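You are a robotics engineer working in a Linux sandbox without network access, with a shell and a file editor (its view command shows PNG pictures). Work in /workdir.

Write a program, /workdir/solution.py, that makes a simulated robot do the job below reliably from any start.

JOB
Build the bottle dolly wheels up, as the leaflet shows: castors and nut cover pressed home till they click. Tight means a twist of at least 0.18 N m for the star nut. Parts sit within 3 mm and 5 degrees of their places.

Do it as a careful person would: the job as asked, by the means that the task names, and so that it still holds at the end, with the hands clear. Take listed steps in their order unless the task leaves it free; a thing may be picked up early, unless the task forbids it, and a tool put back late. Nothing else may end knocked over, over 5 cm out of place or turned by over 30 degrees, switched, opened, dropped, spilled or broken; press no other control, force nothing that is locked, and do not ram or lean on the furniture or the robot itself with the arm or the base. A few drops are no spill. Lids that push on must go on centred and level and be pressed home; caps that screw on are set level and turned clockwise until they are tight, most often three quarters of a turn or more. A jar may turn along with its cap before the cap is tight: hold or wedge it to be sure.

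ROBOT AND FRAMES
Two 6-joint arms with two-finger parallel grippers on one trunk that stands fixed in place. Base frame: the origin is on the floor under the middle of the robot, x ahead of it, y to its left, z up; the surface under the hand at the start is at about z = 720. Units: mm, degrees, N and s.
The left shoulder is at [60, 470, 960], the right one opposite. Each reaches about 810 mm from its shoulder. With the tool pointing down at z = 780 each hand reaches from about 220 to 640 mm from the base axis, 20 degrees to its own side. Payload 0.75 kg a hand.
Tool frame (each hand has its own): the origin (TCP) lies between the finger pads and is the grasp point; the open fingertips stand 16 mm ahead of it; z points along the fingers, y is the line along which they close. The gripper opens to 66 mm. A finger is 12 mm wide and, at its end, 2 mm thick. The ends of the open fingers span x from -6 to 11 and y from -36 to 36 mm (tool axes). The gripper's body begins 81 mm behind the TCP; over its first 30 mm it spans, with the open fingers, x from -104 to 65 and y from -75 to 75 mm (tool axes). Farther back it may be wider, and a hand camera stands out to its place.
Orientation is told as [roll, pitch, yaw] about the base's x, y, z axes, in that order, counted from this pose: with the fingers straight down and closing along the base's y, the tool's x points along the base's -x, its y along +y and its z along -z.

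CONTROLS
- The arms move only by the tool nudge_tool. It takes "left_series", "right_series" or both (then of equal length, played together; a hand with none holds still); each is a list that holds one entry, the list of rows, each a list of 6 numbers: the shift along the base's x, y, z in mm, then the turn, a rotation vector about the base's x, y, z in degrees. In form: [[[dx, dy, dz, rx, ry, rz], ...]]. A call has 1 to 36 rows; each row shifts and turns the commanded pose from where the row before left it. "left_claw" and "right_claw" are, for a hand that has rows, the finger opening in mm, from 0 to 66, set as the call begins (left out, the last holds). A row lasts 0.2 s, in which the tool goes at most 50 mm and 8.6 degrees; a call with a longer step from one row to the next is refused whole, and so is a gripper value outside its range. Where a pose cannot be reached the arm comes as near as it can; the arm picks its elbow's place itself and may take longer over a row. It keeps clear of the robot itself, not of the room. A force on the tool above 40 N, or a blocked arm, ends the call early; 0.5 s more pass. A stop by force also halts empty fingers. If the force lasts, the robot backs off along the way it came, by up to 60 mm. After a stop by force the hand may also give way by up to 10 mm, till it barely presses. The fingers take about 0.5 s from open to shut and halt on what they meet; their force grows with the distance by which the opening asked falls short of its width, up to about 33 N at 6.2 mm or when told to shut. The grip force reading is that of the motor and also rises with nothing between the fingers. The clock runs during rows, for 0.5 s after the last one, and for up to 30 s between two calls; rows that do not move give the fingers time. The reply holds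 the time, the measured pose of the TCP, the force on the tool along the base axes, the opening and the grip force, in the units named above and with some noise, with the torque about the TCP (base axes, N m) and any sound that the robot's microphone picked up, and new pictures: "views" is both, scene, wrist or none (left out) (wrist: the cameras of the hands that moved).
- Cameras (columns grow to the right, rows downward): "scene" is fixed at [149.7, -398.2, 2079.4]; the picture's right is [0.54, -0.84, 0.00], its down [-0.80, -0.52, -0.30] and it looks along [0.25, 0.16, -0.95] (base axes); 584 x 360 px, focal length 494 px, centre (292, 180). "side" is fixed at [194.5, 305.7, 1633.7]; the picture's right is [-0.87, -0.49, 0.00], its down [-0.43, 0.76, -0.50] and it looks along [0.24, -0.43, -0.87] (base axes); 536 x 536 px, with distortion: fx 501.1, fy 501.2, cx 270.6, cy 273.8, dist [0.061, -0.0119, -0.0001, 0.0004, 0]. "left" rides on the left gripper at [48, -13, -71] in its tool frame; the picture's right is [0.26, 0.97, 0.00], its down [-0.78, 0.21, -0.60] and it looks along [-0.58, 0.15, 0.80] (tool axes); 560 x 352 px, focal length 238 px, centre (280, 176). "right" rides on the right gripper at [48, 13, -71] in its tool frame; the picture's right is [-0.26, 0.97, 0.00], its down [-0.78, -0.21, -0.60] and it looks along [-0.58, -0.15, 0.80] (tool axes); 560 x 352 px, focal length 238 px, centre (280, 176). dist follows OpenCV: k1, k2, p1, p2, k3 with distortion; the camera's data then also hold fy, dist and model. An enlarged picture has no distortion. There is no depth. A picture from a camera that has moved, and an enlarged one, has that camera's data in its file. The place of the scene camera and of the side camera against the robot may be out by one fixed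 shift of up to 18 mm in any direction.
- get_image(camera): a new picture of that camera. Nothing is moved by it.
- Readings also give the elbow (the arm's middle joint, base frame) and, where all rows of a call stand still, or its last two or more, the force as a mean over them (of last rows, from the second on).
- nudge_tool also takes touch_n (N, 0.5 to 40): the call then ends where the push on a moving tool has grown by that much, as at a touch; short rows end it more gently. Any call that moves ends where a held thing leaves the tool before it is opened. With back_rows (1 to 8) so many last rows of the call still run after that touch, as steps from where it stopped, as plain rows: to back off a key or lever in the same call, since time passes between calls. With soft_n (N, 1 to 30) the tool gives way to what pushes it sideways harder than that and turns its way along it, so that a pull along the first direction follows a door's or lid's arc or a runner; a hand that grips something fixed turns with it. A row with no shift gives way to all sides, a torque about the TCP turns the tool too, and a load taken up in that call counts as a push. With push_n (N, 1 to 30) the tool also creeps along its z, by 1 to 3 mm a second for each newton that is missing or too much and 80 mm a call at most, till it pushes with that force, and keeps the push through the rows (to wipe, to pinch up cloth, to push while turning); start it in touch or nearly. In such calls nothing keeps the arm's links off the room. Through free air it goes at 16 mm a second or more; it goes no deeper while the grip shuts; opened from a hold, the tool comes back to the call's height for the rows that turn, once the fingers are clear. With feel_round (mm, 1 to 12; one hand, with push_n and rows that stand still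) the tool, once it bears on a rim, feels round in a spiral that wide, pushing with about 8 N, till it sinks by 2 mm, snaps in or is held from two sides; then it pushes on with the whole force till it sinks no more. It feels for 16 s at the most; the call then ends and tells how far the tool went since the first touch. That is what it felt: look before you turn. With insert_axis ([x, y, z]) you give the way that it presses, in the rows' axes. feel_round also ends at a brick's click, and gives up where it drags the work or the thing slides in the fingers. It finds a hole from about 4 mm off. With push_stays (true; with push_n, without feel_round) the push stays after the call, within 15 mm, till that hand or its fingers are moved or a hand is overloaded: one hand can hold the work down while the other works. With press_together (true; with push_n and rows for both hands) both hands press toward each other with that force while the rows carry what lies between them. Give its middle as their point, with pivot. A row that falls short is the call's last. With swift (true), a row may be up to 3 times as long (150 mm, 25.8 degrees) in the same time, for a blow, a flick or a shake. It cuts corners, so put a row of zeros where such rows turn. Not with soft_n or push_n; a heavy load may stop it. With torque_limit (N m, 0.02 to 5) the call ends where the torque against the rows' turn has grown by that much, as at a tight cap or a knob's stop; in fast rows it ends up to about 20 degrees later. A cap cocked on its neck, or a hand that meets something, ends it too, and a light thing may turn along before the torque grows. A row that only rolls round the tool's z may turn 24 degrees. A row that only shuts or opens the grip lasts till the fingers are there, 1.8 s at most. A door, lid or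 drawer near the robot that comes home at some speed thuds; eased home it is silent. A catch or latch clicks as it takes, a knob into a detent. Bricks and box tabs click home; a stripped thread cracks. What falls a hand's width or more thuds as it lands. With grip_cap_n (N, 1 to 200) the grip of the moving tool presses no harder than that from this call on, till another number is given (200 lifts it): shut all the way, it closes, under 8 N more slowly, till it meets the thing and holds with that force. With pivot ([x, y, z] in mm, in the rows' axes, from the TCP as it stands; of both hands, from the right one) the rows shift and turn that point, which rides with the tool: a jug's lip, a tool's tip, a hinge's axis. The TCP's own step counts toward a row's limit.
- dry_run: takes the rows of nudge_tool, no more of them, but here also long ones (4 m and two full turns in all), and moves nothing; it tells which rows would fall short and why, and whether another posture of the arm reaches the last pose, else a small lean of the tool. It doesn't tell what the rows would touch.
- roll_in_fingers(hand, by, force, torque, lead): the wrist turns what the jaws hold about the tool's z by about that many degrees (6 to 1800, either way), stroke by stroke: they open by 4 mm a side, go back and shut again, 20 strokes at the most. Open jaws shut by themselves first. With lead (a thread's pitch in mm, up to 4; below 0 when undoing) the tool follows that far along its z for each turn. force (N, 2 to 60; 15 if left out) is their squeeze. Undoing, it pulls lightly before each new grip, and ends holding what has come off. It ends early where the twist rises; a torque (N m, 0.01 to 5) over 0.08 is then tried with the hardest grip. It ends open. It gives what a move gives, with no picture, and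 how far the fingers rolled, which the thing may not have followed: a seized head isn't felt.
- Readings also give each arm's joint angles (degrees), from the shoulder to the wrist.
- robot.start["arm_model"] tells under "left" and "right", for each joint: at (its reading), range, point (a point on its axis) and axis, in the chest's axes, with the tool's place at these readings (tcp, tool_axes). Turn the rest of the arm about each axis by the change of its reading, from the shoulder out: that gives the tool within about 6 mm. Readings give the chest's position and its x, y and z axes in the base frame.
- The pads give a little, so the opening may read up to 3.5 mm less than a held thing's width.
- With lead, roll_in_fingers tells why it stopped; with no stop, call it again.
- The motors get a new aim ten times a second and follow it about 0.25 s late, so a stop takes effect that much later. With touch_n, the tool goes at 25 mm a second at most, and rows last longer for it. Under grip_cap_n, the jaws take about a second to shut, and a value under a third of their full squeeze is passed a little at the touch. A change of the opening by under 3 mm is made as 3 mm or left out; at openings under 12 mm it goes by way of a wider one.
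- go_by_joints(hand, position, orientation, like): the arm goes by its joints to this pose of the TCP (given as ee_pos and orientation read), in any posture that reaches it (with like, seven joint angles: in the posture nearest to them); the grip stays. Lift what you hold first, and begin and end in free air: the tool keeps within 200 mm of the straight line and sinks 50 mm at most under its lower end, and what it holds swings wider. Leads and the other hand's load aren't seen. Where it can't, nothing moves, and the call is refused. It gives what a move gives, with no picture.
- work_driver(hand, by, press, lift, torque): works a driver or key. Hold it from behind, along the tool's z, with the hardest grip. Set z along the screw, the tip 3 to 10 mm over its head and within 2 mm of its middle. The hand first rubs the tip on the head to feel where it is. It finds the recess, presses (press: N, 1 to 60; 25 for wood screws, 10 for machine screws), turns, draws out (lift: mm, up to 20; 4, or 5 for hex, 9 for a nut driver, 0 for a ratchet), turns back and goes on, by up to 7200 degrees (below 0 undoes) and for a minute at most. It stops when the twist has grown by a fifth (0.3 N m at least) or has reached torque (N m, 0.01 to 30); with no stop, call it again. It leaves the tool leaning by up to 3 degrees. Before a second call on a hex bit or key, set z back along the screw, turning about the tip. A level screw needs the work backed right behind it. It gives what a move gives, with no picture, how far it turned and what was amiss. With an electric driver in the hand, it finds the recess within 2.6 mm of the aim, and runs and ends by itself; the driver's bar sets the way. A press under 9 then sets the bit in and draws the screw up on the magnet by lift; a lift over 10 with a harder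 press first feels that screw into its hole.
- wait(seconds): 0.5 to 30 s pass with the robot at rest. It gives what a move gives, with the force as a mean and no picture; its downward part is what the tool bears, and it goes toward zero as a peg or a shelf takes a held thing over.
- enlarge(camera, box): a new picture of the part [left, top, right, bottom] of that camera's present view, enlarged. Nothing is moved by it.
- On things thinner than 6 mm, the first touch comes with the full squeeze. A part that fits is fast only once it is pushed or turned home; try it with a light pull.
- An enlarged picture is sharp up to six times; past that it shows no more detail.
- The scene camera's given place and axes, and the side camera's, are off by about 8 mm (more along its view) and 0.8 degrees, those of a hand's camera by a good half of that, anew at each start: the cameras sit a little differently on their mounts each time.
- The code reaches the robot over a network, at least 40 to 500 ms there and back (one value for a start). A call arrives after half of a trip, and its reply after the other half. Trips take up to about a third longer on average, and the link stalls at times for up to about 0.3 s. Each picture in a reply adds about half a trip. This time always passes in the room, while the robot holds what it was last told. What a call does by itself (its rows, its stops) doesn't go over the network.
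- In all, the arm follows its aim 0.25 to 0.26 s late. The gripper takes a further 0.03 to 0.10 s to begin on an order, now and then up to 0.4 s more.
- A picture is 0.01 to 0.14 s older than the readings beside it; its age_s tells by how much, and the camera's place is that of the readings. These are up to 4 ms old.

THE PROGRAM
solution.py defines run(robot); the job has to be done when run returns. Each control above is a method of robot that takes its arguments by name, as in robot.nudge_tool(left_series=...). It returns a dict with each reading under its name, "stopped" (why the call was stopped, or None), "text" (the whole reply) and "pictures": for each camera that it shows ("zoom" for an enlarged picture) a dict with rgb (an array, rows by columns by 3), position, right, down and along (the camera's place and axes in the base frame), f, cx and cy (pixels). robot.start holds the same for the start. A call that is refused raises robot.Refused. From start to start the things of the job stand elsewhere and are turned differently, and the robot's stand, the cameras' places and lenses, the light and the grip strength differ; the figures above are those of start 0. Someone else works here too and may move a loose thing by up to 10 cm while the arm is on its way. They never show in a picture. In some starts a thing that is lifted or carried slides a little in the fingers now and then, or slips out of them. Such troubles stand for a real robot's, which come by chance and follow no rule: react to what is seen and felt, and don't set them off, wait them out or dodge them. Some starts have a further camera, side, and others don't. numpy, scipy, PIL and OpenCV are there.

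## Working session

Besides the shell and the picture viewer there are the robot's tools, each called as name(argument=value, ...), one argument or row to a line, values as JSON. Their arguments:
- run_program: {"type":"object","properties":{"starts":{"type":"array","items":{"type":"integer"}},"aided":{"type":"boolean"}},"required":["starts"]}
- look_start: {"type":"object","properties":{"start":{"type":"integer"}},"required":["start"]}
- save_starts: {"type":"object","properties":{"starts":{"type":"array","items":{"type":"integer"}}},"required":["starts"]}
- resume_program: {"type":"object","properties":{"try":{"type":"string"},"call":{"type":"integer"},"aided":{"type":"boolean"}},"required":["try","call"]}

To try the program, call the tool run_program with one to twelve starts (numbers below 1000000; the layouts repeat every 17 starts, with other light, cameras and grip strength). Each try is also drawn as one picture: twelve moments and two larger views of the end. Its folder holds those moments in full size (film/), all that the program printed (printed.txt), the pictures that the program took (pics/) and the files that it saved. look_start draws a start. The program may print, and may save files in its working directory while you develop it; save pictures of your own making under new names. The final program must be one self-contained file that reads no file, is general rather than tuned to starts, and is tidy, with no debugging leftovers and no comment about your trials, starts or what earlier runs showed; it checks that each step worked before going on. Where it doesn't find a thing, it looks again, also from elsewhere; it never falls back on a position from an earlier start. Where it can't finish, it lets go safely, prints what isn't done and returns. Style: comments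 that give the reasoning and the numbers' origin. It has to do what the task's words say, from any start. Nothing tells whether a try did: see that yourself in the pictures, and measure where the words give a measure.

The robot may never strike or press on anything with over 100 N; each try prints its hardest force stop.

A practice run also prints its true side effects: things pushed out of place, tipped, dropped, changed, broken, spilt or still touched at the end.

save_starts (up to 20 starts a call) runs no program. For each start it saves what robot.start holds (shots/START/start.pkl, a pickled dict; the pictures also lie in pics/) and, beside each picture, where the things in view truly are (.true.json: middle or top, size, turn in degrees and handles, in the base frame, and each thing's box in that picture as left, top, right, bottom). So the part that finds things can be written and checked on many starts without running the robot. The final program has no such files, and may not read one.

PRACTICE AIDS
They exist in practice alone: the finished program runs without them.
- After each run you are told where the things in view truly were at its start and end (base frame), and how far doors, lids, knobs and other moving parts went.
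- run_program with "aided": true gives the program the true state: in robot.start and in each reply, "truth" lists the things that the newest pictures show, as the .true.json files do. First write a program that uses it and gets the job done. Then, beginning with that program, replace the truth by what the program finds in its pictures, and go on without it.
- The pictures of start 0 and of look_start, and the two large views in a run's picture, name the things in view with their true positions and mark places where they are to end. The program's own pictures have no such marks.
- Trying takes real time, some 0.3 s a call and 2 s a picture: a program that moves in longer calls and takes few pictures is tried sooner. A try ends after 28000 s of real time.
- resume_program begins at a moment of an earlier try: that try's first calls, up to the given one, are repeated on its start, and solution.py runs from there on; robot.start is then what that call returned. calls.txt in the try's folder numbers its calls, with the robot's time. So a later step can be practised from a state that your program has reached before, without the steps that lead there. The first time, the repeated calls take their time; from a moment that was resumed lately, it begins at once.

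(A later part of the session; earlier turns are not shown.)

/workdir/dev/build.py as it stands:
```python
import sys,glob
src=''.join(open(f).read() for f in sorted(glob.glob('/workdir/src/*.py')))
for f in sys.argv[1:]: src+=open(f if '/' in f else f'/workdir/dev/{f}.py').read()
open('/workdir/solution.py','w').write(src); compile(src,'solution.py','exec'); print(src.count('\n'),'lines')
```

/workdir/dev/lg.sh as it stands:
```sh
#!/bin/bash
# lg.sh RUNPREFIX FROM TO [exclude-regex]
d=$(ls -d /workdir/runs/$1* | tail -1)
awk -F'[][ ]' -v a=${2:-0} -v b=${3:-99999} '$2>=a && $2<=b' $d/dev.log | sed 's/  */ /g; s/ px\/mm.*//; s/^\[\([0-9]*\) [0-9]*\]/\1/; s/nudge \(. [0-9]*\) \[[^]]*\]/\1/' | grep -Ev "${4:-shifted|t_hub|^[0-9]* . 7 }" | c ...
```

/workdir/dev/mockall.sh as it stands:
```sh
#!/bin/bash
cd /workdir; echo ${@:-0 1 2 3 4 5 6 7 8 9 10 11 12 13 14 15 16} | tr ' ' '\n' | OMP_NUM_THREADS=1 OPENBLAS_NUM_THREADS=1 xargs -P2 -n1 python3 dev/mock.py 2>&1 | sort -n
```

resume_program(
  try="048_start89",
  call=145,
  aided=true,
)

```text
start 89: the program ran to its end; ended at 311 s after 39 calls; force stops 0; side effects: wd castor2 is still touched; picture: runs/050_start89/film.png
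truly, at the start (base frame, mm): dolly hub middle [422.0, -16.0, 745.0], turned -73.0 degrees; dolly arm middle [308.0, 286.0, 736.0], turned -94.0 degrees; dolly arm middle [364.0, 282.0, 736.0], turned -94.0 degrees; dolly arm middle [420.0, 279.0, 736.0], turned -94.0 degrees; dolly arm middle [476.0, 275.0, 736.0], turned -94.0 degrees; dolly arm middle [532.0, 271.0, 736.0], turned -94.0 degrees; clamp plate middle [306.0, -299.0, 731.0], turned -126.0 degrees; star nut middle [293.0, -427.0, 734.0], turned -177.0 degrees; nut cover middle [350.0, -409.0, 729.0], turned -89.0 degrees; castor middle [538.0, -228.0, 742.0], turned 120.0 degrees; castor middle [426.0, -347.0, 755.0], turned 1.0 degrees; castor middle [528.0, -513.0, 735.0], turned -163.0 degrees; castor middle [525.0, -315.0, 753.0], turned -180.0 degrees; castor middle [563.0, -360.0, 736.0], turned -52.0 degrees; second castor wheel middle [433.0, -347.0, 778.0], turned to -0.0 degrees (shut 0.0, open 360.0); fourth castor wheel middle [513.0, -317.0, 773.0], turned to -0.0 degrees (shut 0.0, open 360.0)
truly, at the end (base frame, mm): dolly hub middle [360.0, 1.0, 745.0], turned -73.0 degrees; dolly arm middle [308.0, 286.0, 736.0], turned -94.0 degrees; dolly arm middle [364.0, 282.0, 736.0], turned -94.0 degrees; dolly arm middle [420.0, 279.0, 736.0], turned -94.0 degrees; dolly arm middle [476.0, 275.0, 736.0], turned -94.0 degrees; dolly arm middle [532.0, 271.0, 736.0], turned -94.0 degrees; clamp plate middle [307.0, -299.0, 731.0], turned -126.0 degrees; star nut middle [294.0, -427.0, 734.0], turned -177.0 degrees; nut cover middle [351.0, -409.0, 729.0], turned -89.0 degrees; castor middle [538.0, -226.0, 741.0], turned 117.0 degrees; castor middle [423.0, -349.0, 755.0], turned -120.0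 degrees; castor middle [366.0, 14.0, 826.0], turned -142.0 degrees; castor middle [527.0, -315.0, 753.0], turned -179.0 degrees; castor middle [563.0, -360.0, 736.0], turned -52.0 degrees; third castor wheel middle [369.0, 17.0, 849.0], turned to 19.8 degrees (shut 0.0, open 360.0); dolly arm tray middle [420.0, 280.0, 726.0], turned -94.0 degrees
truly, parts that move: second castor wheel turns from 0 (shut) to 360 (open) degrees: -0 at the start, -0.7 to -0 on the way, 0 at the end; fourth castor wheel turns from 0 (shut) to 360 (open) degrees: -0 at the start, -0 to -0 on the way, -0 at the end; third castor wheel turns from 0 (shut) to 360 (open) degrees: 2.9 at the start, 2.9 to 19.8 on the way, 19.8 at the end; first castor wheel turns from 0 (shut) to 360 (open) degrees: -6.5 at the start, -8.3 to -6.5 on the way, -8.3 at the end
```

```bash
cd /workdir && W=150 dev/lg.sh 050_start89 146 225 'TEXT|shifted' | head -70
```

```text
146 r 12 {'right_claw': 66.0} -> [501.7, -536.7, 827.2] F [-4.2, 0.3, 1.7] M [-0.02, 0.09, 0.09] w 65.9 
147 fit#49 castor e0.41 w0.35 c0.63 s1.00 [ 524.9 -523.9 747.7] yaw 153.4 tilt 95.2
147 fit#50 castor e0.71 w0.68 c0.85 s1.00 [ 520.4 -523.7 739.4] yaw -165.4 tilt 94.3
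148 fit#51 tray e0.48 w0.47 c0.99 s0.15 [ 392.6 -356.2 735.7] yaw 1.3 tilt 0.2
149 r 10 {'right_claw': 28.0} -> [549.6, -518.5, 797.8] F [-5.7, 0.5, -0.1] M [0.01, -0.09, 0.05] w 27.7 
150 fit#52 castor e0.69 w0.65 c0.89 s0.83 [ 520.6 -523.7 738.7] yaw -174.6 tilt 94.6
151 r 8 -> [551.6, -513.3, 767.9] F [-1.2, -0.3, 1.7] M [0.0, 0.08, 0.03] w 27.7 
151 lined up [ -0.63 4.52 -24.66 0.4 0.12 0.08] step [ -0.32 4.63 -24.65]
152 r 5 -> [551.6, -508.4, 741.9] F [-0.7, -0.1, 1.7] M [-0.01, 0.07, -0.06] w 27.7 
153 r 1 {'right_claw': 0.0} -> [551.4, -508.1, 741.8] F [-1.9, 0.2, 2.3] M [-0.05, -0.02, 0.0] w 9.4 
154 r 8 -> [548.9, -506.9, 775.5] F [0.1, 0.4, 0.2] M [0.05, 0.0, 0.04] w 0.0 stopped in row 7 (right hand): the held thing left the tool; the command
155 r 1 {'right_claw': 25.4} -> [548.3, -506.7, 775.5] F [-3.1, 0.0, 0.0] M [-0.03, -0.03, 0.0] w 24.8 
155 SETBACK lost track of the castor
155 > find_again castor
155 > search castor
156 r 17 -> [267.8, -638.5, 1070.6] F [2.3, -2.1, 2.1] M [-0.01, -0.03, -0.08] w 24.8 
158 fit#53 castor e0.70 w0.66 c0.86 s1.00 [ 525.7 -526.8 747.3] yaw -163.4 tilt 96.6
158 > grasp right
159 r 12 {'right_claw': 66.0} -> [503.0, -535.2, 827.5] F [-3.5, -0.3, 0.9] M [-0.01, 0.05, 0.13] w 65.9 
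160 fit#54 castor e0.40 w0.35 c0.51 s1.00 [ 522. -521.4 746.9] yaw 151.1 tilt 94.4
160 fit#55 castor e0.71 w0.68 c0.67 s1.00 [ 517.4 -520.9 739.5] yaw -162.8 tilt 93.6
161 fit#56 tray e0.53 w0.52 c1.00 s0.17 [ 392.6 -355.6 735.6] yaw 0.8 tilt 0.1
162 r 11 {'right_claw': 28.0} -> [550.6, -520.0, 795.8] F [-5.6, 0.6, 1.4] M [0.02, 0.0, 0.04] w 28.1 
163 fit#57 castor e0.70 w0.66 c0.88 s0.98 [ 517.3 -520.9 739.1] yaw -173.6 tilt 94.7
164 r 8 -> [553.8, -514.8, 767.9] F [-0.8, 0.2, 2.8] M [-0.01, 0.08, 0.0] w 28.1 
165 r 8 -> [547.4, -511.7, 766.3] F [-1.8, -0.2, 2.2] M [-0.02, 0.05, 0.05] w 28.1 
165 lined up [ 0.49 4.62 -22.62 0.1 -0.24 -0.22] step [ -0.28 4.34 -22.66]
166 r 4 -> [547.9, -506.6, 743.2] F [0.6, -0.2, 2.9] M [0.02, 0.08, 0.01] w 28.1 
167 r 1 {'right_claw': 0.0} -> [547.7, -506.3, 742.9] F [-0.3, -0.8, 3.1] M [-0.05, 0.01, -0.06] w 9.4 
168 r 8 -> [544.6, -506.3, 777.3] F [1.1, 0.1, -4.3] M [0.03, -0.07, 0.03] w 9.4 
169 fit#58 castor e0.00 w0.00 c0.00 s0.00 [ 8.5 0. 36. ] yaw 0.0 tilt 0.0
169 fit#59 castor e0.00 w0.00 c0.00 s0.00 [ 8.5 0. 36. ] yaw 0.0 tilt 0.0
169 > hand_over right
170 r 32 -> [363.2, 0.4, 817.6] F [-1.2, -3.1, 2.1] M [-0.06, 0.07, 0.03] w 9.4 
171 l 25 {'left_claw': 48.0} -> [402.4, 39.5, 912.9] F [-6.3, 5.7, -1.1] M [0.0, -0.05, 0.07] w 47.9 
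172 fit#60 castor e0.69 w0.66 c0.84 s1.00 [374.4 7.7 840.8] yaw -142.3 tilt 29.1
173 l 3 {'left_claw': 48.0} -> [398.3, 37.6, 897.1] F [0.5, -1.2, 1.4] M [0.11, 0.01, 0.03] w 47.9 
174 fit#61 castor e0.66 w0.64 c0.88 s1.00 [374.6 7.9 840.5] yaw -142.2 tilt 29.3
175 l 8 -> [395.0, 34.1, 888.7] F [0.9, -0.8, 1.7] M [0.09, 0.06, -0.01] w 47.9 
176 l 8 -> [394.0, 33.6, 892.2] F [0.8, -0.3, 1.5] M [0.12, 0.02, 0.0] w 47.9 
177 l 8 -> [393.8, 34.1, 890.3] F [0.1, -0.9, 1.7] M [0.08, 0.01, -0.02] w 47.9 
177 lined up [-17.92 -16.04 -43.23 0.03 0.73 0.01] step [-18.04 -16.17 -43.13]
178 l 8 -> [375.6, 17.8, 847.8] F [1.0, -0.8, 1.8] M [0.08, -0.01, 0.02] w 47.9 
179 l 1 {'left_claw': 0.0} -> [375.2, 18.0, 847.3] F [-4.4, 3.6, 2.0] M [-0.05, -0.22, 0.13] w 27.0 
179 > let_go right
180 r 2 -> [362.0, 1.6, 815.0] F [-0.3, 1.4, -2.4] M [0.01, -0.1, 0.01] w 9.4 
181 r 1 {'right_claw': 25.4} -> [362.2, 1.8, 815.3] F [-0.5, 1.2, -0.1] M [-0.02, -0.04, -0.12] w 25.6 
182 r 6 -> [327.5, -17.9, 831.2] F [2.1, 5.4, -3.6] M [-0.06, 0.03, 0.11] w 25.6 
183 r 30 -> [263.1, -637.3, 1058.6] F [3.1, -1.0, 0.5] M [-0.08, 0.01, -0.05] w 25.6 
184 fit#62 castor e0.65 w0.56 c0.90 s0.84 [372. 9.1 835.5] yaw -141.4 tilt 29.5
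184 fit#63 castor e0.65 w0.56 c0.90 s0.84 [372. 9.1 835.5] yaw -141.4 tilt 29.5
184 STEP c 114s cpu 8s
184 CHECKPOINT c 184
```

```bash
cd /workdir; python3 dev/build.py hooks && time dev/mockall.sh 2>&1 | cut -c1-200
```

```text
2545 lines
0 138 calls 8s: a1 sw a2 sw a3 sw a4 sw !left nogrip arm BN move left a5 FAIL AttributeError("'Mock' object has no attribute 'enlarge'") _persist1>lay_plate>survey>picture>enlarged
1 77 calls 5s: a1 a2 a3 a4 a5 FAIL AttributeError("'Mock' object has no attribute 'enlarge'") _persist1>lay_plate>survey>picture>enlarged
2 77 calls 6s: a1 a2 a3 a4 a5 FAIL AttributeError("'Mock' object has no attribute 'enlarge'") _persist1>lay_plate>survey>picture>enlarged
3 77 calls 4s: a1 a2 a3 a4 a5 FAIL AttributeError("'Mock' object has no attribute 'enlarge'") _persist1>lay_plate>survey>picture>enlarged
4 77 calls 5s: a1 a2 a3 a4 a5 FAIL AttributeError("'Mock' object has no attribute 'enlarge'") _persist1>lay_plate>survey>picture>enlarged
5 87 calls 5s: a1 a2 sw a3 a4 a5 FAIL AttributeError("'Mock' object has no attribute 'enlarge'") _persist1>lay_plate>survey>picture>enlarged
6 100 calls 5s: a1 a2 sw a3 a4 !left nogrip arm BN move left a5 FAIL AttributeError("'Mock' object has no attribute 'enlarge'") _persist1>lay_plate>survey>picture>enlarged
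7 77 calls 5s: a1 a2 a3 a4 a5 FAIL AttributeError("'Mock' object has no attribute 'enlarge'") _persist1>lay_plate>survey>picture>enlarged
8 77 calls 4s: a1 a2 a3 a4 a5 FAIL AttributeError("'Mock' object has no attribute 'enlarge'") _persist1>lay_plate>survey>picture>enlarged
9 123 calls 10s: a1 !left nogrip arm BN move left a2 sw !left nogrip arm BN move left a3 !left nogrip arm BN move left a4 a5 FAIL AttributeError("'Mock' object has no attribute 'enlarge'") _persist1>l
10 150 calls 8s: a1 sw a2 sw a3 sw !left nogrip arm BN move left a4 sw !left nogrip arm BN move left a5 FAIL AttributeError("'Mock' object has no attribute 'enlarge'") _persist1>lay_plate>survey>pictu
11 90 calls 5s: a1 a2 a3 a4 !left nogrip arm BN move left a5 FAIL AttributeError("'Mock' object has no attribute 'enlarge'") _persist1>lay_plate>survey>picture>enlarged
12 90 calls 5s: a1 a2 a3 a4 !left nogrip arm BN move left a5 FAIL AttributeError("'Mock' object has no attribute 'enlarge'") _persist1>lay_plate>survey>picture>enlarged
13 77 calls 5s: a1 a2 a3 a4 a5 FAIL AttributeError("'Mock' object has no attribute 'enlarge'") _persist1>lay_plate>survey>picture>enlarged
14 77 calls 4s: a1 a2 a3 a4 a5 FAIL AttributeError("'Mock' object has no attribute 'enlarge'") _persist1>lay_plate>survey>picture>enlarged
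15 152 calls 8s: move right a1 sw a2 sw a3 sw a4 sw !left nogrip arm BN move left a5 FAIL AttributeError("'Mock' object has no attribute 'enlarge'") _persist1>lay_plate>survey>picture>enlarged
16 130 calls 8s: a1 sw a2 sw a3 sw a4 sw !left nogrip arm BN move left a5 FAIL AttributeError("'Mock' object has no attribute 'enlarge'") _persist1>lay_plate>survey>picture>enlarged
real	0m59.826s
user	1m55.193s
sys	0m1.320s
```

```bash
cd /workdir && grep -n "def \|^Job\.\|^Lookout\.\|^Builder\.\|^Handler\." dev/mock.py | head -50
```

```text
7:    def __init__(s,b): s.b=b; s.n=0; s.rows=0; s.start={}
8:    def nudge_tool(s,**kw):
18:def mock(b):
26:def fo(self,*a,**k):
30:def co(self,hand,thing,grips,grip): self.robot.girth=grips.girth; return _co(self,hand,thing,grips,grip)
31:Handler.close_on=co
32:Lookout.locate=lambda *a,**k:True
33:Lookout.locate_neighbours=lambda *a:None
34:Handler.measure_hold=lambda *a:True
35:Builder.track=lambda *a:Sighting(pose(),1,1,1,1)
37:Job.take_stock=lambda *a:None
38:def bo(self,hand,seat,grip):
40:Job.bear_on=bo
41:def tw(self,hand,seat,span,push):
44:Job.twist=tw
45:def _persist1(self,step,*a):
53:def L(*a):
55:def world(lay):
68:def play(b): [b.persist(b.add,kind,k+1) for kind,count in PARTS.items() for k in range(count)]
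69:def short(ev):
```

```bash
cd /workdir && sed -i '37a Builder.survey=lambda self,hand:self.view(hand,self.dolly.centre,230)' dev/mock.py && time dev/mockall.sh 2>&1 | cut -c1-220
```

```text
0 337 calls 36s: a1 sw a2 sw a3 sw a4 sw !left nogrip arm BN move left a5 P N C c1 c2 sw c3 sw HO c4 sw HO c5 
1 278 calls 32s: a1 a2 a3 a4 a5 P N C c1 sw c2 c3 HO c4 move right sw HO c5 
2 277 calls 37s: a1 a2 a3 a4 a5 P N C c1 c2 sw c3 HO c4 move right sw HO c5 
3 309 calls 41s: a1 a2 a3 a4 a5 P N C c1 HO c2 sw HO c3 sw HO c4 sw sw HO c5 
4 289 calls 35s: a1 a2 a3 a4 a5 P N C c1 sw c2 HO c3 HO c4 move right sw HO c5 
5 264 calls 31s: a1 a2 sw a3 a4 a5 P N C c1 c2 sw c3 sw c4 HO c5 
6 300 calls 32s: a1 a2 sw a3 a4 !left nogrip arm BN move left a5 P N C c1 sw c2 c3 HO c4 move right sw HO c5 
7 264 calls 33s: a1 a2 a3 a4 a5 P N C c1 c2 sw c3 sw c4 sw HO c5 
8 255 calls 29s: a1 a2 a3 a4 a5 P N C c1 sw c2 c3 sw c4 sw c5 
9 300 calls 36s: a1 !left nogrip arm BN move left a2 sw !left nogrip arm BN move left a3 !left nogrip arm BN move left a4 a5 P N C c1 c2 c3 sw c4 sw HO c5 
10 359 calls 36s: a1 sw a2 sw a3 sw !left nogrip arm BN move left a4 sw !left nogrip arm BN move left a5 P N C c1 c2 sw HO c3 sw HO c4 sw HO c5 
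11 279 calls 30s: a1 a2 a3 a4 !left nogrip arm BN move left a5 P N C c1 c2 sw c3 sw c4 move right HO c5 
12 298 calls 34s: a1 a2 a3 a4 !left nogrip arm BN move left a5 P N C c1 c2 sw c3 sw HO c4 sw sw HO c5 
13 304 calls 42s: a1 a2 a3 a4 a5 P N !right nogrip nut cover drag right nut cover C c1 sw c2 HO c3 sw HO c4 sw sw HO c5 
14 254 calls 30s: a1 a2 a3 a4 a5 P N C c1 c2 sw c3 sw c4 sw c5 
15 320 calls 32s: move right a1 sw a2 sw a3 sw a4 sw !left nogrip arm BN move left a5 P N C c1 c2 c3 c4 sw HO c5 
16 331 calls 38s: a1 sw a2 sw a3 sw a4 sw !left nogrip arm BN move left a5 P N C c1 c2 c3 sw HO c4 move right sw HO c5 
real	5m13.104s
user	9m44.582s
sys	0m7.051s
```

```bash
cd /workdir && python3 dev/build.py hooks && df -h /workdir | tail -1 && du -sh runs
```

```text
2545 lines
/dev/vda        252G  5.3G   76G   7% /
3.4G	runs
```

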